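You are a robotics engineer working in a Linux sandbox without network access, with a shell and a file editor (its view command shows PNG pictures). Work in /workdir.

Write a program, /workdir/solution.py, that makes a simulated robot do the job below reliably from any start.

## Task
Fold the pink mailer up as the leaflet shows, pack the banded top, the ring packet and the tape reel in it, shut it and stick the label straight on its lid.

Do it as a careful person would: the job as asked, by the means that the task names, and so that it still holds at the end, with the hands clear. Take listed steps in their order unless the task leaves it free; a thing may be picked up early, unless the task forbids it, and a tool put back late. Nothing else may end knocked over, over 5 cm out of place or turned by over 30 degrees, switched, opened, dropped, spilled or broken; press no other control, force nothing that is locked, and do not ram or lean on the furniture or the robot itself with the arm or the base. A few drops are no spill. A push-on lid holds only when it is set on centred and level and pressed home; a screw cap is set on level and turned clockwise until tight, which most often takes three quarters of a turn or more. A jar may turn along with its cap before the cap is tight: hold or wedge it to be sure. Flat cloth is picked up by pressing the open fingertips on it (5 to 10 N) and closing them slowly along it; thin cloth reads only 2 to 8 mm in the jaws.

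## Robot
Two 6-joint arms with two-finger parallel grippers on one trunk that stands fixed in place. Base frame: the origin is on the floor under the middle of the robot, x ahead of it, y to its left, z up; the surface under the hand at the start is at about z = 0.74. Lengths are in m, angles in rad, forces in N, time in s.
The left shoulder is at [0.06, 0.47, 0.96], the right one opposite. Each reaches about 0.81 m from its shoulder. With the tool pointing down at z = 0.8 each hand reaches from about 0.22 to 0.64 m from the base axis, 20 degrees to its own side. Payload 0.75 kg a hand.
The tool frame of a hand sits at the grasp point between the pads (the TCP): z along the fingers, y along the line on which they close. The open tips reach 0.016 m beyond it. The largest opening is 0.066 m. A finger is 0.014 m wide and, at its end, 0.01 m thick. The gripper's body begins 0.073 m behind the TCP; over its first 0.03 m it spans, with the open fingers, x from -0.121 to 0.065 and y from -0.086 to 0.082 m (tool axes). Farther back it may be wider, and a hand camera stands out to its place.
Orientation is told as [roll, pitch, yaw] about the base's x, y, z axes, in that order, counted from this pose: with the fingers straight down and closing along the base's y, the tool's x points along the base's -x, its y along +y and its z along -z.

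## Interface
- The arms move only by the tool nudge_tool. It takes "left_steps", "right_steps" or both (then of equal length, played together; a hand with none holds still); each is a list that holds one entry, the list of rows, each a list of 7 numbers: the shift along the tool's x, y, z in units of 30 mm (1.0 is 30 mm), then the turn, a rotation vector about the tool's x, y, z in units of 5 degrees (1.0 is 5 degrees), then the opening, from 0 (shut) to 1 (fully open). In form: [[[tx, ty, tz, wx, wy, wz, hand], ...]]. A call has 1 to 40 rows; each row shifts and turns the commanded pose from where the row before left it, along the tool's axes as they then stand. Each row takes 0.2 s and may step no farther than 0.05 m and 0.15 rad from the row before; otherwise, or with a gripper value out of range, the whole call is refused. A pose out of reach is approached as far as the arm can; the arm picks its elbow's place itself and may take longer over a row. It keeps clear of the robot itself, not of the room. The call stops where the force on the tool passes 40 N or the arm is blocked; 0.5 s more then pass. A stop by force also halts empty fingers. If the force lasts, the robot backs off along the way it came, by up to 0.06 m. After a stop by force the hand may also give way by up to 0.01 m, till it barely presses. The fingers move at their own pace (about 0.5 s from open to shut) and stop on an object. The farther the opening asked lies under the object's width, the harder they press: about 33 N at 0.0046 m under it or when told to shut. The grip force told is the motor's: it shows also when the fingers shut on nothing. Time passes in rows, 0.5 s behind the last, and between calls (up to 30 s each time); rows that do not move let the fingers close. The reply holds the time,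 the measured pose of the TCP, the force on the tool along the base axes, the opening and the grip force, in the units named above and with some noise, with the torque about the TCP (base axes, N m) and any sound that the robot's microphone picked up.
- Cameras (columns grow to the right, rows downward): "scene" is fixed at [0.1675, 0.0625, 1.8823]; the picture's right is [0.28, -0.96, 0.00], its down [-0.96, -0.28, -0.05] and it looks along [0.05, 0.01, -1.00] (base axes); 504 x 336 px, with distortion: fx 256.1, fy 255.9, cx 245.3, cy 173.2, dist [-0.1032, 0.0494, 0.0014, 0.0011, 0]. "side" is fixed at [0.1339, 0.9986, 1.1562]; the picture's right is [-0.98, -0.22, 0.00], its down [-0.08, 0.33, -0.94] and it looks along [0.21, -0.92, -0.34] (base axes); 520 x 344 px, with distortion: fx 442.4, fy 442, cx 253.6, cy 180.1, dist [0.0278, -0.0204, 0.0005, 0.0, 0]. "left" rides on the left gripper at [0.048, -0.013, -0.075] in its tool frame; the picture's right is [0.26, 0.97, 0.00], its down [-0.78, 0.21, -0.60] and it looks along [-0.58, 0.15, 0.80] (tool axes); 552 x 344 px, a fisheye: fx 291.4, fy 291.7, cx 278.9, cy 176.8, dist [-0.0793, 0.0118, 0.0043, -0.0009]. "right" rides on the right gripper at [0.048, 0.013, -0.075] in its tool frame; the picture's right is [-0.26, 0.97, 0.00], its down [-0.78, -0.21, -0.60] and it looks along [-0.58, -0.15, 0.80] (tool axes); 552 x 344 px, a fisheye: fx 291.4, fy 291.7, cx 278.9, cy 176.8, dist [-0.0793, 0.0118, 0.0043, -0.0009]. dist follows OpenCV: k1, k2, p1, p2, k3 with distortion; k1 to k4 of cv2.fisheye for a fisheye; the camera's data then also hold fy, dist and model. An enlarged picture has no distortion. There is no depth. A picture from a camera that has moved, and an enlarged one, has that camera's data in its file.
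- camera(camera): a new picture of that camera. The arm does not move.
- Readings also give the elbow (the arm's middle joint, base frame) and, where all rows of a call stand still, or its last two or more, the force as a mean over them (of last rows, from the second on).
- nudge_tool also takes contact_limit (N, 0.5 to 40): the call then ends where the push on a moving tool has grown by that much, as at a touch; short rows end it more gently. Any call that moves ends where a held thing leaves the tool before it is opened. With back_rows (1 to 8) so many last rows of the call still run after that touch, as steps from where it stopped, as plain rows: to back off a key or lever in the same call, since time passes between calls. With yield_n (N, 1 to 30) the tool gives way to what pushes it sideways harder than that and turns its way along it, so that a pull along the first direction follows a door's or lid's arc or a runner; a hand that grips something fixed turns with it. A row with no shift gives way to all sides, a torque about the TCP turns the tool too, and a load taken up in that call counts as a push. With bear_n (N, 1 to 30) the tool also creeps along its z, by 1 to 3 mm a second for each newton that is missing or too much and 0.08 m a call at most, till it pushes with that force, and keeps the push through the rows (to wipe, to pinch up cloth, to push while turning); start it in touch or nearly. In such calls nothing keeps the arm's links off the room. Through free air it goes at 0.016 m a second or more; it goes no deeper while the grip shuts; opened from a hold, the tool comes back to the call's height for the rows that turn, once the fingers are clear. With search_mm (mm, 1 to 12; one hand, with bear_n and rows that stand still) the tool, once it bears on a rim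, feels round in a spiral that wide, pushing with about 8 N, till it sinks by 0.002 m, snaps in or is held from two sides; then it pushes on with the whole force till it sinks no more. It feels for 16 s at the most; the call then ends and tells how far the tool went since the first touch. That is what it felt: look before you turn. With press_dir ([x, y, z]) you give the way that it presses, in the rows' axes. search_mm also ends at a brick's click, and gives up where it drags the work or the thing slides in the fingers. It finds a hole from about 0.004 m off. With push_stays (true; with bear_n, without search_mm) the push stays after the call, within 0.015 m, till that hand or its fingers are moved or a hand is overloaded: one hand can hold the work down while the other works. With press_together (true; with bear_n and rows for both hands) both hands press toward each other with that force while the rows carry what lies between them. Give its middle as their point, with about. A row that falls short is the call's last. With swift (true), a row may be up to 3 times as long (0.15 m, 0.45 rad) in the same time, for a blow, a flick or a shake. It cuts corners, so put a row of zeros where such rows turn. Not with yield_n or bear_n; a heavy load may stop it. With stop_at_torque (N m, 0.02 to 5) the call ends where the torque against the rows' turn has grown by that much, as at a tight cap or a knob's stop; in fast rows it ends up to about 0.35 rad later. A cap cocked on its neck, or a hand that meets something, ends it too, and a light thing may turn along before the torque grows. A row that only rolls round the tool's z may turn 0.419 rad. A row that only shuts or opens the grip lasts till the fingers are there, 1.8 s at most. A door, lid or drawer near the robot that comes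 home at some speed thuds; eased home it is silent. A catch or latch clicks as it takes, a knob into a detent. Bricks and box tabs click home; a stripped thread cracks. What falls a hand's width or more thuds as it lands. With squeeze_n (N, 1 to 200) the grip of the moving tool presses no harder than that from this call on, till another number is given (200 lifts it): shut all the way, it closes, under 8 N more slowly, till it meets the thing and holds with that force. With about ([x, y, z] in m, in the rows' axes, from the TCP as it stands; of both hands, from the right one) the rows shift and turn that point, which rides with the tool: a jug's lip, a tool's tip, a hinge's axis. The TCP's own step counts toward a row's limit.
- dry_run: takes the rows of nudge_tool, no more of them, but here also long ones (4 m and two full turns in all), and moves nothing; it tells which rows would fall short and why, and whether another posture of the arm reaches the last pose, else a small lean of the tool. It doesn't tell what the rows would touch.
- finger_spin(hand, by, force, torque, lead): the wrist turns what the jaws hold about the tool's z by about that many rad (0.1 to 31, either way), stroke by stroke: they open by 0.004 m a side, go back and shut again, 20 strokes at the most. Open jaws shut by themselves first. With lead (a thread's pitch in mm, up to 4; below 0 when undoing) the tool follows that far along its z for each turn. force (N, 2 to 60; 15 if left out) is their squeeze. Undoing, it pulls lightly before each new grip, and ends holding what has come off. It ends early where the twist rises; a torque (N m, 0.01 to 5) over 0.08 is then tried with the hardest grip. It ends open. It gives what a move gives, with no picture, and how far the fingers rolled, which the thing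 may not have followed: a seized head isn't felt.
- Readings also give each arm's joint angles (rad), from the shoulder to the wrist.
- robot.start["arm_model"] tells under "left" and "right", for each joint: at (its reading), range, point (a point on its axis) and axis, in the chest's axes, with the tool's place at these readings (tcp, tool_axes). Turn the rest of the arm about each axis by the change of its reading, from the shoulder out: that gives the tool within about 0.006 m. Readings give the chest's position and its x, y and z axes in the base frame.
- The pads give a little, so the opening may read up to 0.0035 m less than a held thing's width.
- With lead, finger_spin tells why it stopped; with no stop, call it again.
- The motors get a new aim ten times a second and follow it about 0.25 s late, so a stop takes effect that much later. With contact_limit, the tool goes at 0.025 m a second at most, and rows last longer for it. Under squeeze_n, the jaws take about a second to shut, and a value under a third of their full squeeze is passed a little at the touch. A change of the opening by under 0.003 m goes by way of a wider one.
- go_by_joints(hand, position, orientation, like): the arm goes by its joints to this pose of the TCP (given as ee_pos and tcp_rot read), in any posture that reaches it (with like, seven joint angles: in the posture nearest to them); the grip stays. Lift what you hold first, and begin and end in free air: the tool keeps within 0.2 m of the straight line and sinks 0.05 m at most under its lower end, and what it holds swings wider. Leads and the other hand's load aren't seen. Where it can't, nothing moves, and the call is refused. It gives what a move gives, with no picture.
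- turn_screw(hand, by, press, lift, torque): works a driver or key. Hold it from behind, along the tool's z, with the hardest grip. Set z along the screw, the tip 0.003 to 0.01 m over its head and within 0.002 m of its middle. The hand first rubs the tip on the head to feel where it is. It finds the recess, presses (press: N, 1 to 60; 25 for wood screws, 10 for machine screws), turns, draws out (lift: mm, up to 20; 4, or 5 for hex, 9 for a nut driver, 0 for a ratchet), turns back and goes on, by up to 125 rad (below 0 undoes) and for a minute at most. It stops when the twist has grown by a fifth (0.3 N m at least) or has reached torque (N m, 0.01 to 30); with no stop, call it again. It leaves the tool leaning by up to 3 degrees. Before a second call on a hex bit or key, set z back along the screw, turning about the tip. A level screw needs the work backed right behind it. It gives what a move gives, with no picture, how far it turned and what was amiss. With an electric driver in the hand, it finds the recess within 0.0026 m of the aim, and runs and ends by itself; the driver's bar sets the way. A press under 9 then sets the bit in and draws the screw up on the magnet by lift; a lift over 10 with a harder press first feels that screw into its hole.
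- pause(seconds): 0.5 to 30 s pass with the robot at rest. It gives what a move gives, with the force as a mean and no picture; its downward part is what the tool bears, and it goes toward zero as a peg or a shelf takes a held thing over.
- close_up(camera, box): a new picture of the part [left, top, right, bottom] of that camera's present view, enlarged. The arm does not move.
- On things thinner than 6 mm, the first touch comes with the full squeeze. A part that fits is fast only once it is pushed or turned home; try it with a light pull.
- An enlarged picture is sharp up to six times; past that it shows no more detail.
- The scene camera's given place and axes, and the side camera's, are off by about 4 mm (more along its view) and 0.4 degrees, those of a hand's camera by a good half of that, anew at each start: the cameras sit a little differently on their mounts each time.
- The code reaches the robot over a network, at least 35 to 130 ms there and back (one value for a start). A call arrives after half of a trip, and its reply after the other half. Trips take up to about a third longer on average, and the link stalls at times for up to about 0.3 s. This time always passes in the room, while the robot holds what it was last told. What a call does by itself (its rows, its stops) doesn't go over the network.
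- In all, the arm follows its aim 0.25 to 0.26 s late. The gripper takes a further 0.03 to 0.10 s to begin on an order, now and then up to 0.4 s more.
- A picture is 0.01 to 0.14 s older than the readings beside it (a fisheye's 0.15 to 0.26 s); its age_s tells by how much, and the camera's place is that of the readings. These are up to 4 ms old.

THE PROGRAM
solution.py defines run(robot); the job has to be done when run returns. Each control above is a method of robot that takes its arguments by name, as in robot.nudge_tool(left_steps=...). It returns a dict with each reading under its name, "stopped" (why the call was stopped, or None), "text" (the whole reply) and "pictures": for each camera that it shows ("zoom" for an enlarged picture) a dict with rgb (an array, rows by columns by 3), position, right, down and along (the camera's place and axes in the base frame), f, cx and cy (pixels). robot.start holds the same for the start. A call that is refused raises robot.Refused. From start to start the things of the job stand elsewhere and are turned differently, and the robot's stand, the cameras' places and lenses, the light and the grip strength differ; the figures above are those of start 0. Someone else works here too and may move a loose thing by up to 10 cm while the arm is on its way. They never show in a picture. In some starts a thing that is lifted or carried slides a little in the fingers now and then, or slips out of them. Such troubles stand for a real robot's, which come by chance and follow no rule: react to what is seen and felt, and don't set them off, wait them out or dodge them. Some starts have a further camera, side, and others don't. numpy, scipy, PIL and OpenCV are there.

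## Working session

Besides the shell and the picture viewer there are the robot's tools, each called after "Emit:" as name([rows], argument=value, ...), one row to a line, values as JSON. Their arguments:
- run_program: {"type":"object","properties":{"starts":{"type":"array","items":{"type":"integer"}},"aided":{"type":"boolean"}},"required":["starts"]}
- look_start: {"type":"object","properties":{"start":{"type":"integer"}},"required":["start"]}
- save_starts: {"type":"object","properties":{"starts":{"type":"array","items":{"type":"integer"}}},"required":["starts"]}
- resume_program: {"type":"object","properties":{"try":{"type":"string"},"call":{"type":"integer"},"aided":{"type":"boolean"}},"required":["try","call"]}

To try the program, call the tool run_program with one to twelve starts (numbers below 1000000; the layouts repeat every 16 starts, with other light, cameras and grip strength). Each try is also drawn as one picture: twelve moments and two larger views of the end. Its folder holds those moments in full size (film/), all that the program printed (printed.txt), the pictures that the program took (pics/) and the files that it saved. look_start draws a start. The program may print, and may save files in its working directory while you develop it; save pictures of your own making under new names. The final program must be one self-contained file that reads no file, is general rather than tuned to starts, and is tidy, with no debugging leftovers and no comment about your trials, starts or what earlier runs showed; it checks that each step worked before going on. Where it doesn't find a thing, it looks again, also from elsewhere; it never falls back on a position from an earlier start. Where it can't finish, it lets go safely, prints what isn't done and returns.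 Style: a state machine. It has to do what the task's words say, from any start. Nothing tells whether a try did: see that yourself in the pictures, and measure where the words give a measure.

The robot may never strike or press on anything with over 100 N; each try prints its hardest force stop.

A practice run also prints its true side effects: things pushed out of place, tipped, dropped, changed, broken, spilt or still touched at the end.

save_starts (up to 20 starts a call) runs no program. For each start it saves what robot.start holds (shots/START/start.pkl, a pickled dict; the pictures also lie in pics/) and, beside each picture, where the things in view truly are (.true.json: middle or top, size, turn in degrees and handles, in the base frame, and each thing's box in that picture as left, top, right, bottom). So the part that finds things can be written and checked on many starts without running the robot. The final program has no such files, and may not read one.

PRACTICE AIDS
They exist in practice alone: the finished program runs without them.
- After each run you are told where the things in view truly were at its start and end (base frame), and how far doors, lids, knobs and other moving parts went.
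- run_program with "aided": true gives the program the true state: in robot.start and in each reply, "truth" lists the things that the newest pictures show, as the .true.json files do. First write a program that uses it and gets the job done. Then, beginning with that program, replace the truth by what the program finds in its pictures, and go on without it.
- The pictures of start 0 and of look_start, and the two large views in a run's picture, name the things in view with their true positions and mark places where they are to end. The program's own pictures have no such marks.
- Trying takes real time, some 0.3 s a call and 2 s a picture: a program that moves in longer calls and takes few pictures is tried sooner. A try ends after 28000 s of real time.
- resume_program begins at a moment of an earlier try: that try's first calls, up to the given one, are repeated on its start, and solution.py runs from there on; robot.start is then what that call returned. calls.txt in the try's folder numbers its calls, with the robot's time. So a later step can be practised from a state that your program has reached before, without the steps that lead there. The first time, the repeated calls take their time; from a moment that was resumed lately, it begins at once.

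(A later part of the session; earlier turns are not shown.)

```bash
cd /workdir; cat src/c_job.py
```

```text
# ---------------------------------------------------------------- the job

FLIPPED = vec(0.5, 0.8, 1.6, -1.6, -0.9, 1.5)


def other(hand):
    return "left" if hand == "right" else "right"


class Job:
    def __init__(self, robot):
        self.body = Body(robot)
        self.arms = self.body.arms
        self.place = None
        self.anchor = None
        self.folds = {}

    # -- poses in the mailer's frame, written for the right hand; the left hand's are their mirror images

    def way(self, hand, p=None, R=None, force=None, place=None, **rest):
        place = place or self.place
        mirror = np.diag([SIGN[hand], 1.0, 1.0])
        return Way(None if p is None else place.at(mirror @ p),
                   None if R is None else place.R @ mirror @ R @ np.diag([1.0, SIGN[hand], 1.0]),
                   force=None if force is None else place.R @ mirror @ force, **rest)

    def tip(self, hand):
        return self.place.local(self.arms[hand].pose()[0]) * [SIGN[hand], 1, 1]

    def go(self, hand, *ways, free=False, **options):
        self.body.move({hand: [self.way(hand, **w) for w in ways]}, free, **options)

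    def fly(self, hand, p, R, like=None):
        way = self.way(hand, p, R)
        self.body.jump(hand, way.p, way.R, like)

    def park(self, hand):
        self.body.jump(hand, vec(0.30, -0.42 * SIGN[hand], 1.03), DOWN)

    # -- finding and calibrating

    def limber(self):
        """Move both hands up, down, out and in through free air, to learn their joints' friction."""
        def pose(hand, x, y, z):
            return [Way(vec(x, -y * SIGN[hand], z), DOWN, speed=0.1)]

        for point in ((0.36, 0.26, 0.93), (0.36, 0.26, 0.96), (0.40, 0.21, 0.96), (0.40, 0.21, 0.92), (0.36, 0.26, 0.94),
                      (0.39, 0.22, 0.92), (0.39, 0.22, 0.96), (0.35, 0.27, 0.96), (0.35, 0.27, 0.92), (0.30, 0.42, 1.03)):
            self.body.move({hand: pose(hand, *point) for hand in HANDS}, free=True)

    def survey(self):
        body = self.body
        for hand in HANDS:
            self.park(hand)
        self.limber()
        rough = find_blank(body.picture("scene"))
        if rough is None:
            raise Trouble("the flat mailer was not found")
        above = body.from_above(rough.at(blank_outline()[0]))
        self.place = fit_blank(above, rough)
        views = []
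        square = Place(self.place.x[0], self.place.x[1], 0)
        for hand in HANDS:
            for k, (u, v, w, azimuth, tilt, spin) in enumerate((
                    (80, -10, 150, -60, 20, 30), (40, 60, 110, -80, 35, 0), (90, 40, 100, 20, 30, 80),
                    (110, 0, 140, -30, 10, -30), (70, -20, 90, -70, 30, -70), (30, 30, 130, -30, 35, -20))):
                way = self.way(hand, vec(u, v, w), tool(azimuth, tilt, spin), place=square, speed=0.12)
                try:
                    if k == 0:
                        body.jump(hand, way.p, way.R)
                    body.move({hand: [way, Way(rows=2)]}, free=True)
                except Trouble as e:
                    print(hand, k, e)
                    continue
                view = body.picture(hand)
                weight = locate_camera(view, self.place)
                if weight is not None:
                    views.append((view, weight))
            self.park(hand)
        self.place, rms = calibrate(body, self.place, views)
        print("calibrated", len(views), round(rms, 2), self.place.x, [np.round(a.lag[:, 1:3].ravel() * 1000, 1) for a in self.arms.values()])
        P, N = blank_outline()
        P, N = self.place.at(P), N @ self.place.R.T
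        for reach in (14, 6, 3):
            seen, edge, normal = above.match_outline(P, N, reach)
            fit = least_squares(lambda x: np.r_[((above.project(P[seen], turn(x[:3]) @ above.told[0], above.told[1] + x[3:]) - edge) * normal).sum(1), x / 0.005],
                                body.scene_error, loss="soft_l1", f_scale=0.5, x_scale=0.01)
            body.scene_error = fit.x
            body.correct(above)
        body.scene.camera = "scene"
        body.correct(body.scene)

    # -- holding the card down

    def pin(self, hand, p, R, grip, force, aside=0):
        """Stand the fingertips on the flat card."""
        self.fly(hand, p + [aside, 0, 90], R)
        self.go(hand, dict(p=p + [aside, 0, 25], R=R, grip=grip), dict(p=p + [0, 0, 10]), free=True)
        self.body.settle(hand)
        self.go(hand, dict(p=p, speed=0.02), dict(force=vec(0, 0, -force)))
        self.anchor = (hand, self.place, *self.arms[hand].pose())

    def follow(self):
        """The card has gone where the hand that pins it has."""
        hand, place, p0, R0 = self.anchor
        p1, R1 = self.arms[hand].pose()
        yaw = turn_of(R1 @ R0.T)[2]
        self.place = Place(*(p1 + rot_z(yaw) @ (place.origin - p0))[:2], place.x[2] + yaw)

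    def carried(self, goal):
        """The pose of the pinning hand that has the card at `goal`."""
        _, place, p0, R0 = self.anchor
        return goal.at(place.local(p0)), goal.R @ place.R.T @ R0

    def slide(self, x, y):
        """Drag the mailer there with the hand that pins it."""
        hand, goal = self.anchor[0], Place(x, y, self.place.x[2])
        pull = 3 * unit(goal.origin - self.place.origin)
        self.body.move({hand: [Way(force=pull - 10 * EZ), Way(*self.carried(goal), speed=0.05), Way(force=-10 * EZ)]})
        self.follow()

    def square_up(self, goal):
        """Drag the mailer to a place, with the shut fingers of each hand on its side flaps."""
        for _ in range(6):
            miss = goal.x - self.place.x
            print("  square", np.round(miss * [1000, 1000, 57.3], 1))
            if np.abs(miss / [0.008, 0.012, 0.05]).max() < 1:
                return
            start, end = self.place, Place(*goal.x[:2], self.place.x[2] + np.clip(miss[2], -0.36, 0.36))
            lag = np.clip(end.x - start.x, [-0.009, -0.004, -0.035], [0.009, 0.004, 0.035])
            stance = Place(np.clip(start.x[0], 0.29, 0.35), start.x[1], 0)

            def stand(height, place=start, **rest):
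                ways = {h: self.way(h, vec(95, 0, height), tool(0, 15, 90), place=stance, **rest) for h in HANDS}
                return {h: Way(place.at(start.local(w.p)), place.R @ start.R.T @ w.R, 0, w.force, w.speed)
                        for h, w in ways.items()}

            def both(*steps, free=False):
                self.body.move({h: [s[h] for s in steps] for h in HANDS}, free)

            for hand, way in stand(90).items():
                if np.linalg.norm(turn_of(way.R.T @ self.arms[hand].pose()[1])) > 0.5:
                    self.body.jump(hand, way.p, way.R)
            both(stand(90, speed=0.15), stand(12), free=True)
            both(stand(4, speed=0.03), stand(4, force=-6 * EZ))
            try:
                both(*[stand(4, Place(*x), speed=0.05) for x in np.linspace(start.x, end.x + lag, 4)[1:]])
            except Stopped:
                end = start
            both(stand(4, end, force=0 * EZ), stand(40, end))
            self.place = end
            self.look()
        raise Trouble("the mailer could not be squared up")

    def unpin(self):
        hand = self.anchor[0]
        self.follow()
        self.body.move({hand: [Way(*self.carried(self.place), force=np.zeros(3))]})
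        aside = 25 * (self.tip(hand)[2] > 50)
        self.go(hand, dict(p=self.tip(hand) + [aside / 2, 0, 25], speed=0.04), dict(p=self.tip(hand) + [aside, 0, 90]), free=True)
        self.anchor = None

    def look(self, **spans):
        """Find the mailer's place from above, and the folds that are named, each within its span of angles."""
        spans = {name.replace("_", " "): span for name, span in spans.items()}

        def picture(place, margin):
            return self.body.from_above(np.r_[rim_points(place, self.folds, self.body.scene.t),
                                              rim_points(place, {**self.folds, **{k: s[0] for k, s in spans.items()}}, self.body.scene.t)], margin)

        place, folds, fit = measure_mailer(picture(self.place, 0.05), self.place, self.folds, spans)
        if fit < 0.75:
            rough = find_mailer(picture(self.place, 0.16), self.place, self.folds)
            print("  wide", round(fit, 2), np.round((rough.x - self.place.x) * [1000, 1000, 57.3], 1))
            place, folds, fit = max((place, folds, fit), measure_mailer(picture(rough, 0.05), rough, self.folds, spans),
                                    key=lambda found: found[2])
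        print("  look", np.round((place.x - self.place.x) * [1000, 1000, 57.3], 1), round(fit, 2),
              {k: round(float(folds.get(k, -99))) for k in spans})
        self.place, self.folds = place, folds
        if self.anchor:
            self.anchor = (self.anchor[0], place, *self.arms[self.anchor[0]].pose())
        return fit

    def point(self, panel, uv, folds=None):
        """Where a point of a panel is, for the right hand's side, with these folds."""
        R, t = panel_frames(self.folds if folds is None else folds)[panel]
        return R @ vec(*uv, CARD / 2) + t

    def catch_flap(self, hand, v=-22, grip=0.8):
        """Lay the outer finger's pad against the end of a flat side flap and bend it up by friction, so that it stays
        off the table. The other hand pins the card."""
        arm, edge, R, push = self.arms[hand], (232.8, v), pad_tool(0, 8), -7 * EX
        start = vec(*edge, -1) - pad_corner(R, grip, EX)

        def raised(a):
            shift = self.point("right inner", edge, {"right top": a}) - self.point("right inner", edge, {})
            return dict(p=start + shift, speed=0.06,
                        force=panel_frames({"right top": a})["right inner"][0] @ push * np.interp(a, [20, 45], [1, 0.5]))

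        for _ in range(5):
            self.go(hand, dict(p=start + [8, 0, 10], R=R, grip=grip), free=True)
            self.body.settle(hand)
            unloaded = arm.width
            self.go(hand, dict(p=start + 8 * EX, speed=0.02), dict(force=-2 * EZ),
                    dict(p=start - 2 * EX, force=push - 2 * EZ, rows=3), dict(p=start + [-2, 0, 7], force=push, rows=10),
                    raised(12))
            print("  edge", round((self.tip(hand) - raised(12)["p"])[0], 1), round((arm.width - unloaded) / MM, 1))
            if (self.tip(hand) - raised(12)["p"])[0] > -6 and arm.width - unloaded > 0.5 * MM:
                self.go(hand, *[raised(a) for a in np.linspace(18, 48, 5)],
                        dict(p=raised(48)["p"] + [26, 0, 0], force=0 * EZ), dict(p=start + [14, 0, 25]), free=True)
                return True
            self.go(hand, dict(p=start + [12, 0, 28], force=0 * EZ))
        return False

    def take_flap(self, hand, v=-22, grip=0.8):
        """Swing up the end of a side flap that stands off the table, and shut the fingers on it."""
        def raised(a, away=0):
            R = pad_tool(0, np.interp(a, [16, 62], [12, 28]))
            edge = self.point("right inner", (232.8 + away, v), {"right top": a})
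            return dict(p=edge - 33 * grip * R[:, 1] * np.sign(R[0, 1]) + 15 * R[:, 2], R=R, grip=grip, speed=0.06,
                        force=vec(-cosd(a), 0, -sind(a)) * np.interp(a, [30, 55], [4, 0]) * (away == 0))

        self.go(hand, dict(raised(16, 10), p=raised(16)["p"] + [10, 0, 0]), free=True)
        self.go(hand, dict(raised(16), rows=3), *[raised(a) for a in np.linspace(16, 62, 7)[1:]])
        self.go(hand, dict(p=self.point("right inner", (215, v), {"right top": 62}), grip=0.12, rows=5), dict(grip=0), dict(rows=2))
        return self.arms[hand].width > 1.2 * MM

    # -- the back and front walls

    def pin_flap(self, hand="left"):
        self.pin(hand, vec(142, 0, 6), tool(0, 33), 1, 14)

    def pinch_flap(self, hand):
        """Raise the end of a side flap and take it between the fingers. The other hand pins the card."""
        for _ in range(3):
            self.look()
            self.fly(hand, vec(215, -22, 90), pad_tool(0, 8))
            if self.folds.pop(hand + " top", 0) < 10:
                self.catch_flap(hand)
            if self.take_flap(hand):
                self.folds[hand + " top"] = 62
                return
            self.go(hand, dict(grip=0.8), dict(p=self.tip(hand) + [30, 0, 50]))
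            self.park(hand)
        raise Trouble("the %s side flap could not be lifted" % hand)

    def fork(self, a, crease="back"):
        """The right hand's pose with the lid between its open fingers, when the back wall stands at this angle, or
        when the whole blank is raised by this angle about the front crease."""
        R, grip = tool(0, 60, np.interp(a, [10, 146], [80, -35])), np.interp(a, [100, 101], [1, 0.5])
        p = against(R, {"back": a}, ["lid"], (60, np.interp(a, [30, 100], [171, 151])), -1, grip)
        if crease == "front":
            p = p + 98 * vec(0, cosd(a) - 1, sind(a))
        return dict(p=np.maximum(p, [-np.inf, -np.inf, 41]), R=R, grip=grip)

    def enter_fork(self, a):
        entry = self.fork(a)
        self.fly("right", vec(200, 100, 200), entry["R"], vec(0.5, 0.8, 1.6, -1.6, -0.9, 2.2))
        self.go("right", dict(entry, p=entry["p"] + [95, 0, 30]), dict(entry, p=entry["p"] + [90, 0, 0]),
                dict(entry, speed=0.05), free=True)

    def swing_fork(self, start, end, crease="back"):
        angles = np.linspace(start, end, int(abs(end - start) / 9) + 2)[1:]
        self.go("right", *[self.fork(a, crease) for a in angles], free=True)

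    def leave_fork(self, a):
        leave = self.fork(a)
        self.go("right", dict(p=leave["p"] - 110 * leave["R"][:, 2]), free=True)

    def lift_walls(self):
        """Tip the blank up by its left flap, get a finger under the lid, and break the creases of both long walls."""
        self.park("left")
        self.pin("right", vec(0, -15, 6), tool(0, 33), 0, 14)
        self.pinch_flap("left")
        snap(self, "pinched")
        self.unpin()
        self.tip_blank()

    def tip_blank(self):
        p, R = self.tip("left"), pad_tool(0, 28)
        pitch, pivot = turn(np.radians(10) * EX), vec(0, -121, 0)
        self.go("left", dict(p=pitch @ (p - pivot) + pivot + 2 * EZ, R=pitch @ R, speed=0.04))
        self.place = Place(self.place.x[0] + 0.03, *self.place.x[1:])
        self.go("left", dict(p=pitch @ (p - pivot) + pivot + 2 * EZ, R=pitch @ R, speed=0.04))
        self.enter_fork(0)
        snap(self, "forked")
        self.go("left", dict(p=p + 15 * EZ, R=R, speed=0.04), dict(grip=0.6), dict(p=p + 15 * EZ - 70 * R[:, 2]))
        self.folds["left top"] = 15
        self.pin("left", vec(20, -75, 6), tool(0, 22, -90), 0, 14)
        snap(self, "pinned")
        self.swing_fork(6, 58, "front")
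        snap(self, "front")
        self.swing_fork(58, 10, "front")
        self.unpin()
        snap(self, "free")
        self.folds["front"] = 20
        self.pin("left", vec(0, -28, 6), tool(0, 33), 0, 14)
        self.folds["back"] = 78
        self.swing_fork(15, 78)
        snap(self, "78")
< truncated lines 303-494 >
...earch_label()
        self.park("right")
        if label is None:
            raise Trouble("the label was not found")
        self.feeder = label.at(corners((-60, -20), (60, 100), 0))[:, 1].max()
        for _ in range(4):
            view, low, high = next(self.goods_views())
            plan = Plan(view, low, high, TABLE + BOARD, 0.003)
            self.line = np.clip(board_edge(plan) - 0.275, self.feeder + 0.25, np.clip(0, self.feeder + 0.28, self.feeder + 0.3))
            spots = {name: find_good(view, name, low, high, TABLE + 0.014) for name in GOODS}
            spots = {name: spot for name, spot in spots.items() if spot is not None}
            near = [name for name, spot in spots.items() if footprint(name, spot)[:, 1].min() < self.line + 0.268]
            print("  room", round(self.feeder, 3), round(board_edge(plan), 3), round(self.line, 3), list(spots), near)
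            if not near:
                return
            self.move_aside(near[0], spots, plan)
        raise Trouble("the goods could not be moved out of the mailer's way")

    def move_aside(self, name, spots, plan):
        spot = spots.pop(name)
        goal = free_spot(plan, name, spot, spots, self.line + 0.29)
        if self.pick(name, spot, vec(1, 0.5, 1.5, 0, 1, 0)):
            self.body.move({"left": [Way(goal + 0.1 * EZ), Way(goal + 0.02 * EZ), Way(goal + 0.002 * EZ, speed=0.03)]}, holding=True)
            self.body.move({"left": [Way(grip=1, rows=3), Way(rows=2), Way(goal + 0.12 * EZ)]}, free=True)

    def grasp_turn(self, name, spot, posture):
        """The turn of the left hand over a thing that keeps it clear of the room and is nearest to a posture."""
        arm, p = self.arms["left"], vec(*spot[:2], TABLE + 0.004)
        room = np.r_[BASE_EDGE, rim_points(self.place, self.folds, self.body.scene.t)]
        options = []
        for yaw in spot[2] + np.radians(np.arange(0, 360, 15 if name == "tape reel" else 180)):
            R = rot_z(yaw) @ DOWN
            q = arm.solve(p, R, posture)
            if q is not None and abs(q[5]) < 2.85:
                options.append((abs(q[5] - posture[5]) + max(0, 25 - body_clearance(p, R, room)) / 3, yaw, q))
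        if not options:
            raise Trouble("the %s is out of reach" % name)
        return min(options, key=lambda option: option[0])[1:]

    def pick(self, name, spot, posture):
        """Look at a thing from above with the hand's camera, feel for what it lies on, and lift it."""
        body, arm, width = self.body, self.arms["left"], GOODS[name][1] * MM
        yaw, q = self.grasp_turn(name, spot, posture)
        R, grip = rot_z(yaw) @ DOWN, min(1, (width + 0.013) / 0.066)
        tilted = R @ rot_y(np.radians(20))
        body.jump("left", vec(*spot[:2], 0.94) - tilted @ vec(0.048, 0, -0.091), tilted, q)
        view = body.picture("left")
        seen = find_good(view, name, spot[:2] - 0.09, spot[:2] + 0.09, TABLE + 0.02, MM)
        print("  seen", name, spot, seen, round(find_good.score, 2))
        if seen is None or np.linalg.norm(seen[:2] - spot[:2]) > 0.02:
            return False
        if name != "tape reel":
            R = rot_z(yaw + wrap(seen[2] - yaw, np.pi)) @ DOWN
        fingers = [seen[:2] + side * (33 * grip + 4) * MM * R[:2, 1] for side in (1, -1)]
        p = vec(*seen[:2], TABLE + 0.003 + BOARD * any(on_board(view, finger) for finger in fingers))
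        body.move({"left": [Way(p + 0.07 * EZ, R, grip), Way(p + 0.028 * EZ, speed=0.05)]}, free=True)
        body.settle("left")
        body.move({"left": [Way(p, speed=0.04)]})
        print("  floor", p[2], arm.pose()[0][2])
        if body.error("left")[2] < 0.008:
            body.move({"left": [Way(grip=0, rows=4), Way(rows=2)]}, squeeze_n=200)
        held = arm.grip == 0 and abs(arm.width - width) < 0.008
        print("  width", arm.width)
        body.move({"left": [Way(grip=0 if held else grip), Way(vec(*p[:2], 0.885))]}, holding=held)
        return held and abs(arm.width - width) < 0.008

    def pack(self, name):
        """Pick one of the goods up and lay it in the mailer, on top of those before it."""
        p, R, near = {"banded top": (vec(0, 9, 42), pad_tool(-90, 20, 0, 90), vec(1, 0.5, 1.5, 0, 1, 0)),
                      "ring packet": (vec(0, 6, 25), pad_tool(0, 0, -12, 90), vec(1, 0.5, 1.5, 0, 1, -2.5)),
                      "tape reel": (vec(0, 6, 41), pad_tool(0, 0, -12, 90), vec(1, 0.5, 1.5, 0, 1, -2.5))}[name]
        arm, release, over = self.arms["left"], self.way("left", p, R), p - (125 - p[2]) * R[:, 2]
        posture = arm.solve(release.p, release.R, near)
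        spot = self.search(name)
        if spot is None or not self.pick(name, spot, posture):
            return False
        self.go("left", dict(p=vec(200, -40, 145), R=R, speed=0.1), dict(p=over), holding=True)
        self.body.settle("left")
        self.go("left", dict(p=p, speed=0.05), holding=True)
        snap(self, "in", ("side", "left"))
        self.go("left", dict(grip=(arm.width + 0.009) / 0.066, rows=3), dict(rows=2), dict(p=over, speed=0.06),
                dict(p=vec(200, -40, 145), speed=0.12), free=True)
        return True

    # -- shutting the lid

    def both(self, *ways, free=False, **options):
        self.body.move({hand: [self.way(hand, **w) for w in ways] for hand in HANDS}, free, **options)

    def beside(self, panel, u, v, d, rise, folds, **rest):
        """The hand coming from the side, `rise` degrees off level, closing across a panel, `d` mm before its point (u, v)."""
        R, t = panel_frames(folds)[panel]
        return dict(p=R @ vec(u, v, CARD / 2 + d) + t, R=R @ turn(-np.pi / 2 * EX) @ tool(0, 90 - rise), **rest)

    def at_lid(self, u, s, d, back, lid, grip, **rest):
        return self.beside("lid", u, 122.2 + s, d, 30, {"back": back, "lid": lid}, grip=grip, **{"speed": 0.05, **rest})

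    def crease_tuck(self, hand):
        """Take the tuck flap from the side and roll it over."""
        back = self.folds["back"]

        def at(lid, tuck, u=55, **rest):
            return self.beside("tuck", u, 255, 0, 4, {"back": back, "lid": lid, "tuck": tuck}, **{"speed": 0.06, **rest})

        self.fly(hand, at(0, 0, 170)["p"] + 20 * EZ, at(0, 0)["R"], FLIPPED)
        self.go(hand, at(0, 0, 150, grip=0.6), at(0, 0, 90), free=True)
        self.body.settle(hand)
        self.go(hand, at(0, 0), dict(grip=0.12, rows=3), dict(grip=0), dict(rows=2), squeeze_n=12)
        snap(self, "tuck", centre=(0, 20, 120))
        self.folds.update(lid=24, tuck=102)
        self.go(hand, *[at(24 * t ** 0.7, 102 * t) for t in np.linspace(0, 1, 9)[1:]])
        snap(self, "rolled", centre=(0, 20, 120))
        self.folds.update(lid=8, tuck=54)
        self.go(hand, at(16, 78), at(8, 54), dict(grip=0.5, rows=3), at(8, 54, 175), free=True, squeeze_n=200)

    def crease_wing(self, hand):
        """Sweep a wing in with the front finger till the rear one is behind the lid, and pinch it flat."""
        def at(u, s, d, grip=0.55, **rest):
            return self.at_lid(u, s, d, self.folds["back"], self.folds.get("lid", 0), grip, **rest)

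        self.fly(hand, at(190, 90, -38)["p"], at(190, 90, -38)["R"], FLIPPED)
        self.go(hand, at(190, 90, -38), at(116, 52, -38), free=True)
        self.body.settle(hand)
        self.folds[hand + " wing"] = 112
        self.go(hand, at(116, 52, -28), at(110, 53, -7), at(97, 55, 7), at(79, 57, 12), at(60, 56, 10), at(54, 56, 8, 0.35),
                at(54, 56, 3, 0.13, rows=4), dict(rows=18), squeeze_n=200)
        snap(self, "pinch")
        self.go(hand, at(56, 56, 10), at(115, 62, 10), at(190, 100, 10, speed=0.1), free=True)
        snap(self, "wing")
        self.folds[hand + " wing"] = 88

    def astride(self, lid, tuck, lean=10):
        """The hand over the ridge between lid and tuck flap: its front fingertip on the flap, its rear one on the lid."""
        R, grip = pad_tool(-90, lean, 25, 90), 1 if lid > 78 else 0.72
        frames = panel_frames({"back": 90, "lid": lid, "tuck": tuck})
        front = -R[:, 1] * np.sign(R[1, 1])

        def touch(panel, finger):
            axes, shift = frames[panel]
            corners = [finger * (33 * grip + y) * front + x * R[:, 0] for x in (-7, 7) for y in (0, 10)]
            return axes[:, 2], axes[:, 2] @ shift - max(corners @ axes[:, 2])

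        def along(panel, finger, v):
            axes, shift = frames[panel]
            return axes[:, 1], v + axes[:, 1] @ (shift - finger * 33 * grip * front)

        conditions = [touch("lid", -1), along("lid", -1, 170)] if lid > 78 else \
            [touch("tuck", 1), along("tuck", 1, 263) if lid < 20 else touch("lid", -1)]
        return dict(p=np.linalg.solve(*zip((EX, -45), *conditions)), R=R, grip=grip, speed=0.04)

    def tuck_in(self, hand):
        """Steer the tuck flap in behind the front wall while the other hand backs the box, and press the lid home."""
        stop, R = other(hand), tool(25, 60)
        behind = against(R, {"back": 87}, ["back"], (55, 79))
        self.fly(stop, behind + [100, 10, 70], R)
        self.go(stop, dict(p=behind + [50, 12, 15], R=R, grip=0), dict(p=behind + [0, 8, 0]), free=True)
        self.body.settle(stop)
        self.go(stop, dict(p=behind, speed=0.02))
        lid = self.folds["lid"] + self.folds["back"] - 90
        first = self.astride(lid, self.folds["tuck"])
        first["p"][1] += 73 * cosd(self.folds["back"])
        self.fly(hand, first["p"] + [30, 0, 45], first["R"])
        self.go(hand, dict(first, p=first["p"] + 12 * EZ), free=True)
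        self.body.settle(hand)
        path = [(3, 68), (7, 82), (12, 96), (20, 106), (30, 110), (42, 110), (54, 110), (64, 109), (74, 106, 4)]
        self.folds.update(lid=95, tuck=85)
        self.go(hand, first, *[self.astride(*a) for a in path], self.astride(82, 0, -3), self.astride(92, 0, -6),
                dict(force=-6 * EZ), dict(rows=10))
        snap(self, "pressed")
        self.go(hand, dict(force=0 * EZ), dict(p=self.tip(hand) + [20, 0, 60]), dict(p=vec(120, -36, 170), speed=0.12), free=True)
        self.go(stop, dict(p=behind + [10, 7, 0]), dict(p=behind + [100, 10, 70]), free=True)

    def press_lid(self, hand):
        """Press the lid home near its front edge. Tells whether it went all the way."""
        def at(lid):
            return dict(p=against(R, {"back": 83, "lid": lid}, ["lid"], (0, 198)), R=R, grip=0, speed=0.04)

        R, lid = tool(-30, 15), min(self.folds["lid"], 90)
        self.fly(hand, at(lid)["p"] + [20, 0, 70], R)
        self.go(hand, dict(at(lid), p=at(lid)["p"] + 12 * EZ), free=True)
        self.body.settle(hand)
        self.go(hand, *[at(a) for a in np.linspace(lid, 97, 5)], dict(force=-6 * EZ), dict(rows=15))
        home = self.body.error(hand)[2] < 4 * MM
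        snap(self, "home")
        self.folds.update(lid=97, tuck=82)
        self.go(hand, dict(force=0 * EZ), dict(p=at(97)["p"] + [20, 0, 70], speed=0.06), free=True)
        return home

    # -- the label

    def search_label(self):
        """Look for the label on its feeder, with the right arm out of the way."""
        self.body.jump("right", vec(0.16, -0.62, 1.05), rot_z(-0.9) @ DOWN)
        for low, high in (((0.19, -0.62), (0.52, -0.15)), ((0.17, -0.8), (0.66, 0.1))):
            label = find_label(self.body.from_above(corners(low, high, FEEDER_TOP), 0), low, high)
            if label:
                return label
        return None

    def peel(self, label):
        """Look at the label with the hand's camera, pinch the corner that overhangs the feeder, and lift it off."""
        over = self.way("right", vec(20, -45, 160), tool(0, 20, 90), place=label)
        self.body.jump("right", over.p, over.R)
        self.go("right", dict(grip=1, rows=3))
        seen = find_label(self.body.picture("right"), label.x[:2] - 0.09, label.x[:2] + 0.09, MM,
                          np.degrees(label.x[2]) + vec(-6, 0, 6))
        print("  label", label.x, seen and seen.x, find_label.score)
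        if seen is None:
            return False
        R, p = tool(0, 60, 90), vec(*LABEL_PINCH, 75)
        entry = self.way("right", p - 60 * R[:, 2] + [0, -15, 15], R, place=seen)
        self.body.jump("right", entry.p, entry.R, FLIPPED)
        self.go("right", dict(p=p + [35, -8, 4], R=R, grip=0.3, place=seen), free=True)
        self.body.settle("right")
        self.go("right", dict(p=p, speed=0.03, place=seen), dict(grip=0, rows=3), dict(rows=3),
                dict(p=p + [0, -2, 45], speed=0.03, place=seen), dict(p=p + [0, 0, 85], place=seen), squeeze_n=200)
        return True

    def lid_middle(self):
        return self.point("lid", (0, 169.7)) + CARD / 2 * EZ

    def lay_label(self):
        """Line the held label up over the lid by eye, tack it with the other hand, and let go. Tells whether it was held."""
        goal = vec(20, self.lid_middle()[1], 76)
        R, p = tool(0, 75, 90), goal + [LABEL_PINCH[0] - 4, LABEL_PINCH[1], 14]
        self.go("right", dict(p=p + [120, 0, 65], R=R, speed=0.1), dict(p=p + 16 * EZ), free=True)
        for _ in range(4):
            self.body.settle("right", within=MM)
            view = self.body.from_above(self.place.at(goal + corners((-60, -60), (60, 60), 0)))
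            miss = fit_label(view, self.place, goal + [1, 0, self.tip("right")[2] - 84], vec(0.38, -0.06))
            print("  hover", miss, fit_label.n)
            if miss is None:
                return False
            miss[2] += LABEL_DROOP
            back = rot_z(-miss[2])
            p = goal + back @ (vec(*self.tip("right")[:2], p[2]) - goal - [miss[0], miss[1], 0])
            R = back @ R
            if np.abs(miss / [3, 1.2, 0.015]).max() < 1:
                break
            self.go("right", dict(p=p + 16 * EZ, R=R, speed=0.03), free=True)
        self.go("right", dict(p=p, R=R, speed=0.02))
        tack = goal * [-1, 1, 1] + [19, 0, 4]
        self.fly("left", tack + [60, 0, 80], tool(0, 30))
        self.go("left", dict(p=tack + 12 * EZ, R=tool(0, 30), grip=0.7), free=True)
        self.body.settle("left")
        self.go("left", dict(p=tack, speed=0.02), dict(force=-6 * EZ), dict(rows=3))
        self.go("right", dict(p=p + 4 * EZ, grip=0.15, rows=3), dict(rows=2), dict(p=p + [30, 0, 4], speed=0.02),
                dict(p=p + [90, 0, 40]), free=True)
        self.go("left", dict(force=0 * EZ), dict(p=tack + [10, 0, 50]), free=True)
        return True

    def smooth_label(self, middle):
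        """Press the label down all over with the shut fingertips."""
        R, ways = tool(0, 5), []
        for k, u in enumerate((22, 7, -7, -22)):
            for v in vec(-32, -11, 11, 32) * (-1) ** k:
                p = middle * [-1, 1, 1] + [u, v, 0]
                ways += [dict(p=p + 9 * EZ, R=R, grip=0), dict(p=p, speed=0.04), dict(force=-6 * EZ), dict(rows=2),
                         dict(p=p + 9 * EZ, force=0 * EZ)]
        self.fly("left", ways[0]["p"] + 60 * EZ, R)
        self.go("left", *ways, dict(p=p + 70 * EZ), free=True)
```

```bash
cd /workdir; cat stages.py dev.py clear.py
```

```text
from dev import *
def lifted(job):
    job.lift_walls()
def back(job):
    job.pin_flap(); job.look(back=(0,55))
    job.crease_back(150)
    job.unpin(); job.park('left'); job.park('right')
    job.look(back=(0,100),front=(0,45))
def walls(job):
    job.push_back(0.415); job.look()
    job.pin_flap(); job.look(front=(0,45))
    job.crease_front(150); job.park('right')
    job.look(back=(60,100),front=(0,100))
def ears(job):
    for wall in ('back','front'): job.fold_ear('right',wall)
    job.spread_ears('right')
    job.park('right'); job.unpin(); job.park('left')
    job.fold_ears('left'); job.park('left')
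    job.look(back=(50,95),front=(50,95))
    job.erect('left','back'); job.erect('left','front'); job.park('left')
    job.look(back=(50,95),front=(50,95))
def raised(job):
    job.raise_side('left'); job.park('left')
    job.look(back=(50,95),front=(50,95))
def left(job):
    print('  click',job.roll_side('left'))
    job.unpin(); job.park('right')
    job.look(back=(50,95),front=(50,95))
    job.carry('left',Place(0.355,max(0,job.feeder+0.315),0))
    job.hold_side('left')
    job.look(back=(50,95),front=(50,95))
def raised2(job):
    job.raise_side('right')
def right(job):
    print('  click',job.roll_side('right'))
    job.unpin(); job.park('left'); job.park('right')
    job.look(back=(50,95),front=(50,95))
def play(robot,first,*names,quiet=0):
    job=watch(find_ckpt(robot,first) if isinstance(first,str) else first)
    if first in ('back','walls','ears'):
        keep=dict(job.folds); job.look(back=(0,100)); assert job.folds['back']>60,'replay diverged'
    for i,n in enumerate(names):
        J.snap=snap if i>=quiet else (lambda *a,**k:None)
        job.nocheck=i<quiet
        globals()[n](job); ckpt(job,n)
    return job
def packed(job):
    for n in GOODS:
        print(n,job.pack(n))
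    job.park('left'); job.look(back=(50,95),front=(50,95))
def wings(job):
    job.hold_side('left'); job.look(back=(70,92))
    job.crease_tuck('right'); job.look(back=(70,92),lid=(-5,30),tuck=(30,80))
    job.crease_wing('right'); job.unpin(); job.park('left')
    job.hold_side('right'); job.look(back=(70,92),lid=(-5,30),tuck=(30,80))
    job.crease_wing('left'); job.unpin(); job.park('left'); job.park('right')
    job.look(back=(70,92),lid=(-5,30),tuck=(30,80),front=(70,92))
def shut(job):
    job.tuck_in('left'); job.park('left'); job.park('right')
    job.look(); print(job.press_lid('left')); job.park('left'); job.look(back=(78,92))
def label(job):
    job.look(back=(78,92))
    L=job.search_label(); assert job.peel(L); assert job.lay_label()
    job.park('left'); job.park('right'); job.look(back=(78,92))
    m=job.lid_middle()+[20,0,0]; v=job.body.from_above(job.place.at(m+corners((-60,-60),(60,60),0)))
    x=fit_label(v,job.place,m,vec(0,0)); print('  label',x)
    job.smooth_label(m+[x[0],x[1],0]); job.park('left'); job.look(back=(78,92)); lab(job,'end')
def start(job):
    job.survey(); job.make_room(); job.park('left'); job.look()
    job.square_up(Place(0.30,job.line,0))
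ORDER='start lifted back walls ears raised left raised2 right packed wings shut label'.split()
def whole(robot,first=None,loud=(),last='label'):
    out=sys.stdout; sys.stdout=open('notes.txt','w',buffering=1)
    if first: job=find_ckpt(robot,first)
    else: job=Job(Counted(robot)); job.has_side='side' in robot.start['pictures']
    watch(job); look=Job.look
    def told(self,**k): r=look(self,**k); state(self,'  ',1); return r
    Job.look=told
    for n in ORDER[ORDER.index(first)+1 if first else 0:ORDER.index(last)+1]:
        J.snap=snap if n in loud else (lambda *a,**k:None); job.nocheck=True
        try: globals()[n](job)
        except Exception as e:
            import traceback; print('FAILED in',n,repr(e),[l.strip()[-60:] for l in traceback.format_exc().split('\n') if 'File' in l][-4:]); snap(job,'failed',('scene','side'),half=250); return
        ckpt(job,n)
# development harness: loads src/*.py into one module, checkpoints, snapshots
import sys,types,glob,pickle,os,json
def load():
    m=types.ModuleType('job'); sys.modules['job']=m
    for f in sorted(glob.glob('/workdir/src/*.py')): exec(compile(open(f).read(),f,'exec'),m.__dict__)
    return m
J=load(); globals().update({k:v for k,v in J.__dict__.items() if not k.startswith('__')})
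np.set_printoptions(precision=3,suppress=True,linewidth=200)
class Counted:
    def __init__(s,robot,n=0): s._r=robot; s.n=n; s.start=robot.start; s.Refused=robot.Refused; s.truth={}
    def __getattr__(s,k):
        f=getattr(s._r,k)
        def g(**a):
            s.n+=1
            r=f(**a)
            for t in r.get('truth',[]):
                o=s.truth.get(t['name']); s.truth[t['name']]=dict(t,n=s.n)
                if o and 'mailer' not in t['name'] and np.linalg.norm(np.subtract(o['centre'],t['centre']))>0.012: print('  [%d] MOVED'%s.n,t['name'],o['centre'],o['n'],t['centre'],t['yaw'],t['tilt'])
            for l in r['text'].split('\n'):
                if 'heard' in l or 'fell short' in l or 'falls short' in l: print('  [%d] %s'%(s.n,l[:200]))
            if 'left_force' in r:
                with open('log.txt','a') as o: o.write('%d %s t=%.1f '%(s.n,k,r['time_s'])+' '.join('%s p%s F%s w%.1f'%(h[0],np.round(np.array(r[h+'_ee_pos'])*1000).astype(int),np.round(r[h+'_force']).astype(int),r[h+'_width']*1000) for h in HANDS)+'\n')
            if r['stopped']: print('  [%d] STOP'%s.n,r['stopped'])
            return r
        return g
def ckpt(job,name):
    r=job.body.robot; job.body.robot=None
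    pickle.dump((r.n,job),open(f'ck_{name}.pkl','wb')); job.body.robot=r
    print(f'== checkpoint {name}: call {r.n}, t={job.body.reply["time_s"]}')
def restore(robot,path):
    n,job=pickle.load(open(path,'rb')); job.body.robot=Counted(robot,n); return job
def find_ckpt(robot,name):
    # newest checkpoint of that name that matches the resumed state
    for f in sorted(glob.glob(f'/workdir/runs/*/ck_{name}.pkl'),key=os.path.getmtime,reverse=True):
        n,job=pickle.load(open(f,'rb'))
        d=np.array(job.body.reply['right_joint angles']+job.body.reply['left_joint angles'])-(robot.start['right_joint angles']+robot.start['left_joint angles'])
        if abs(job.body.reply['time_s']-robot.start['time_s'])<5 and np.abs(d).max()<0.06:
            job.body.robot=Counted(robot,n); job.body.__dict__.setdefault('clicks',0); print('restored',f,n); return job
    raise Exception('no checkpoint '+str(robot.start['time_s']))
SN=[0]
def snap(job,tag,cams=('side',),centre=(0,20,70),half=150,truth=True):
    b=job.body; SN[0]+=1
    cams=[c for c in cams if c!='side' or getattr(job,'has_side',True)] or ['scene']
    for c in cams:
        if c=='side':
            if not hasattr(b,'side_view'): b.side_view=b.picture('side')
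            v=b.side_view; P=job.place.at(centre); q=v.project(P); h=half*MM*v.data['f']/np.linalg.norm(P-v.t)
            v=b.picture('side',[max(0,q[0]-1.5*h),max(0,q[1]-h),min(519,q[0]+1.5*h),min(343,q[1]+h)])
        elif c=='scene': v=b.from_above(job.place.at(np.array(centre)+np.array([[1,1,0],[-1,1,0],[1,-1,0],[-1,-1,0]])*half*0.8))
        else: v=b.picture(c)
        cv2.imwrite(f's{SN[0]:02d}_{tag}_{c}.png',v.rgb[:,:,::-1]); 
        vv=View.__new__(View); vv.__dict__={k:x for k,x in v.__dict__.items() if k not in('light','pink','evidence')}
        if c!='side': pickle.dump((vv,job.place.x,{h:(a.q,a.width) for h,a in job.arms.items()},dict(b.robot.truth),b.robot.n),open(f's{SN[0]:02d}_{tag}_{c}.pkl','wb'))
    state(job,f'{SN[0]:02d} {tag}',len(cams) if truth else 0)
def state(job,tag,k=0):
    b=job.body; T=b.robot.truth; s=''
    if k:
        for n,t in sorted(T.items()):
            if t['n']>b.robot.n-k and 'now' in t and abs(t['now'])>2.5: s+=' %s=%d'%(''.join(w[0] for w in n.split()[2:]).upper(),round(t['now']))
        f=true_folds(T)
        for h in HANDS:
            if f.get(h+' inner',0)+f.get(h+' top',0)>130:
                R,t=panel_frames(f)[h+' inner']; e=R@vec(SIGN[h]*237.1,0,CARD/2)+t; s+=' %stab u%.1f w%.1f'%(h[0],abs(e[0]),e[2])
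        m=T.get('pink mailer')
        if m and m['n']>b.robot.n-k: s+=' | box %s yaw %.1f tilt %s'%(np.round(job.place.local(m['centre'])).astype(int),m['yaw']+90-np.degrees(job.place.x[2]),m['tilt'])
    print(f'[{b.robot.n}] {tag}:',' '.join('%s%s e%s F%s w%.0f'%(h[0].upper(),np.round(job.place.local(a.pose()[0])).astype(int),np.round(b.error(h)@job.place.R/MM).astype(int),np.round(a.load@job.place.R).astype(int),a.width/MM) for h,a in job.arms.items() if a.pose()[0][2]<1.0 and not(job.anchor and job.anchor[0]==h)).replace('  ',' ').replace('  ',' '),s)

def tip(job,h,tag=''):
    a=job.arms[h]; print('   ',tag,h[0].upper(),np.round(job.place.local(a.pose()[0]),1),'dq',np.round((a.q-a.aim)*1000).astype(int),'F',np.round(a.load@job.place.R).astype(int))

import clear
JOB=[None]; LAST=[{}]
_plan=Body.plan
def plan(self,ways):
    steps=_plan(self,ways); job=JOB[0]
    if job is not None and job.place is not None and not getattr(job,'nocheck',0):
        n=max(map(len,steps.values())); res={}; f0,f1=LAST[0],dict(job.folds)
        for i in sorted(set(np.linspace(0,n-1,min(n,6)).astype(int))):
            t=(i+1)/n; f={k:f0.get(k,0)*(1-t)+f1.get(k,0)*t for k in {*f0,*f1}}
            clear.check(job,{h:steps[h][i][:2] if h in steps else (a.q,a.grip) for h,a in self.arms.items()},f,res)
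        LAST[0]=f1; r=clear.report(res,6)
        if r: print('  [%d] near: %s'%(self.robot.n+1,r))
    return steps
def watch(job): JOB[0]=job; LAST[0]=dict(job.folds); Body.plan=plan; return job

def short(n): return n.replace('pink mailer ','').replace(' wall top',' top').replace(' wall','').replace('tuck flap','tuck').replace('lid wing','wing')
def true_folds(T): return {short(n):t['now'] for n,t in T.items() if 'now' in t}
def reload_view(f):
    vv,px,Q,T,n=pickle.load(open(f,'rb')); v=View(dict(vv.data,rgb=vv.rgb)); v.R,v.t=vv.R,vv.t; v.camera=vv.camera
    return v,Place(*px),T
def overlay(v,place,folds,scale=1):
    im=cv2.resize(v.rgb[:,:,::-1].copy(),None,fx=scale,fy=scale,interpolation=cv2.INTER_CUBIC)
    for q in v.project(rim_points(place,folds,v.t)):
        if abs(q).max()<3000: cv2.circle(im,tuple(np.round((q+0.5)*scale-0.5).astype(int).tolist()),1 if scale>1 else 0,(0,255,0),-1)
    return im

J.snap=snap
def run_view(job,path):
    d=json.load(open(path[:-4]+'.json')); v=View(dict(d,rgb=cv2.imread(path)[:,:,::-1].copy())); v.camera='scene'; job.body.correct(v); return v

# ---- offline rehearsal: the arms follow their aims exactly, nothing is seen
class Mock:
    n=0; truth={}
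def rehearse(path,place=None):
    n,job=pickle.load(open(path,'rb')); b=job.body; b.robot=Mock()
    job.nocheck=0
    if place is not None: job.place=place
    def call(name,**a):
        b.robot.n+=1; b.clicks=b.robot.n
        if name=='go_by_joints': b.arms[a['hand']].reading=np.delete(a['like'],2)
        if name=='nudge_tool':
            for h,arm in b.arms.items():
                if h+'_steps' in a:
                    arm.reading=arm.aim-arm.offset; arm.width=max(arm.grip*0.066+np.linalg.norm(arm.force)*0.0002,0.002)
                    m=np.minimum(arm.aim-arm.LOW,arm.HIGH-arm.aim); d=np.linalg.norm(arm.chain(arm.aim)[2][3]-arm.shoulder)
                    if m.min()<0.15 or d>0.58 or abs(arm.aim[4])<0.2: print('  [%d] %s q'%(b.robot.n,h),np.round(arm.aim,2),'reach %.3f'%d)
        return dict(stopped=None,text='click')
    b.call=call; job.look=lambda **k:None
    J.snap=lambda job,tag,*a,**k:state(job,tag)
    for a in b.arms.values(): a.learn=lambda:None
    return watch(job)

def observe(job,tag,P,half=90,cam='left'):
    b=job.body; SN[0]+=1
    a=job.arms[cam]; p,R=a.pose(); 
    if not hasattr(b,'obs') or np.linalg.norm(b.obs[0]-p)>0.003: b.obs=(p,b.picture(cam))
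    v=b.obs[1]; q=v.project(P); h=half*MM*v.data['f']/np.linalg.norm(P-v.t)
    v=b.picture(cam,[max(0,q[0]-1.5*h),max(0,q[1]-h),min(551,q[0]+1.5*h),min(343,q[1]+h)])
    im=v.rgb[:,:,::-1]
    if v.R[2,1]>0: im=im[::-1,::-1]
    cv2.imwrite(f's{SN[0]:02d}_{tag}_obs.png',im)
    t=b.robot.truth.get('label',{}); r=job.arms['right']
    print(f'[{b.robot.n}] {tag}: R',np.round(job.label.local(r.pose()[0])),'F',np.round(r.load),'w%.1f'%(r.width/MM),'label',t.get('n'),t.get('centre'),t.get('yaw'),t.get('tilt'),t.get('foot_top_z'),{k:v for k,v in t.items() if k not in('n','centre','yaw','tilt','foot_top_z','name','size','box')})

def lab(job,tag,cams=('side','scene')):
    snap(job,tag,cams,centre=(10,0,75),half=85,truth=False)
    t=job.body.robot.truth['label']; m=job.body.robot.truth['pink mailer lid']; f=true_folds(job.body.robot.truth)
    a=np.radians(job.body.robot.truth['pink mailer']['yaw']); d=rot_z(a).T@(np.array(t['centre'])-m['centre'])*1000
    print('     label-lid',np.round(d),'yaw',t['yaw']-np.degrees(a).round(1),'tilt',t['tilt'],t['foot_top_z'],'lid',f['lid'],'back',f['back'],'n',t['n'],m['n'])
# dev only: clearance of planned moves against panels, table, plate and the other hand
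import numpy as np, cv2, sys
J=sys.modules['job']
def box(x,y,z,s=12):
    g=[np.linspace(a,b,max(2,int(abs(b-a)/s)+2)) for a,b in (x,y,z)]
    P=np.stack(np.meshgrid(*g),-1).reshape(-1,3)
    on=sum((P[:,i]==g[i][0])|(P[:,i]==g[i][-1]) for i in range(3))>0
    return P[on]
FIX={'rail':box((-30,30),(-84,84),(-117,-89)),'cam':box((35,66),(-30,30),(-115,-88)),'brk':box((-121,-35),(-25,25),(-160,-113)),'wrist':box((-32,32),(-32,32),(-245,-115))}
def parts(arm,q,grip):
    p,R,pts,_=arm.chain(q); g=grip*33; F=[]
    for z in np.arange(28,89,6):
        w=min(28,7+21*z/66); t=min(26,max(10,0.45*z))
        F+=[(x,s*(g+y),-z) for x in(-w,0,w) for s in(-1,1) for y in ((0,) if x else (0,t))]
    out={k:v*1e-3@R.T+p for k,v in dict(FIX,fing=np.array(F)).items()}
    d=J.unit(pts[2]-pts[3]); a=J.unit(np.cross(d,[0,0,1.])); b=np.cross(d,a)
    out['fore']=np.array([pts[3]+d*s+0.03*(a*np.cos(k)+b*np.sin(k)) for s in np.arange(0,0.3,0.02) for k in np.arange(0,6.28,0.785)])
    return out
def seg_dist(P,poly):
    A=np.array(poly,float); B=np.roll(A,-1,0); D=B-A
    t=np.clip(((P[:,None]-A)*D).sum(2)/((D*D).sum(1)+1e-9),0,1); d=np.linalg.norm(P[:,None]-A-t[...,None]*D,axis=2).min(1)
    c=((A[:,1]>P[:,None,1])!=(B[:,1]>P[:,None,1]))&(P[:,None,0]<D[:,0]*(P[:,None,1]-A[:,1])/(D[:,1]+1e-12)+A[:,0])
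    return np.where(c.sum(1)%2,0,d)
def check(job,Q,folds,res):
    S={h:parts(job.arms[h],*Q[h]) for h in Q}
    def note(k,d): res[k]=min(res.get(k,1e9),d)
    fr=J.panel_frames(folds)
    for h,ps in S.items():
        for k,P in ps.items():
            note((h[0],k,'table'),(P[:,2].min()-0.74)*1e3)
            note((h[0],k,'plate'),np.maximum(P[:,0]-0.18,P[:,2]-0.833).min()*1e3)
            L=job.place.local(P)
            if np.abs(L).max(1).min()>300: continue
            for n,(R,t) in fr.items():
                X=(L-t)@R; near=np.abs(X[:,2]-1.35)<20
                if near.any(): note((h[0],k,n),np.hypot(seg_dist(X[near,:2],J.PANELS[n][3]),X[near,2]-1.35).min()-1.35)
    from scipy.spatial import cKDTree
    for k,P in S['left'].items():
        T=cKDTree(P)
        for k2,P2 in S['right'].items(): note(('l',k,'R'+k2),T.query(P2,distance_upper_bound=0.1)[0].min()*1e3-18)
def report(res,limit=8):
    return ' '.join('%s:%s-%s=%.0f'%(*k,d) for k,d in sorted(res.items(),key=lambda x:x[1]) if d<limit)
```

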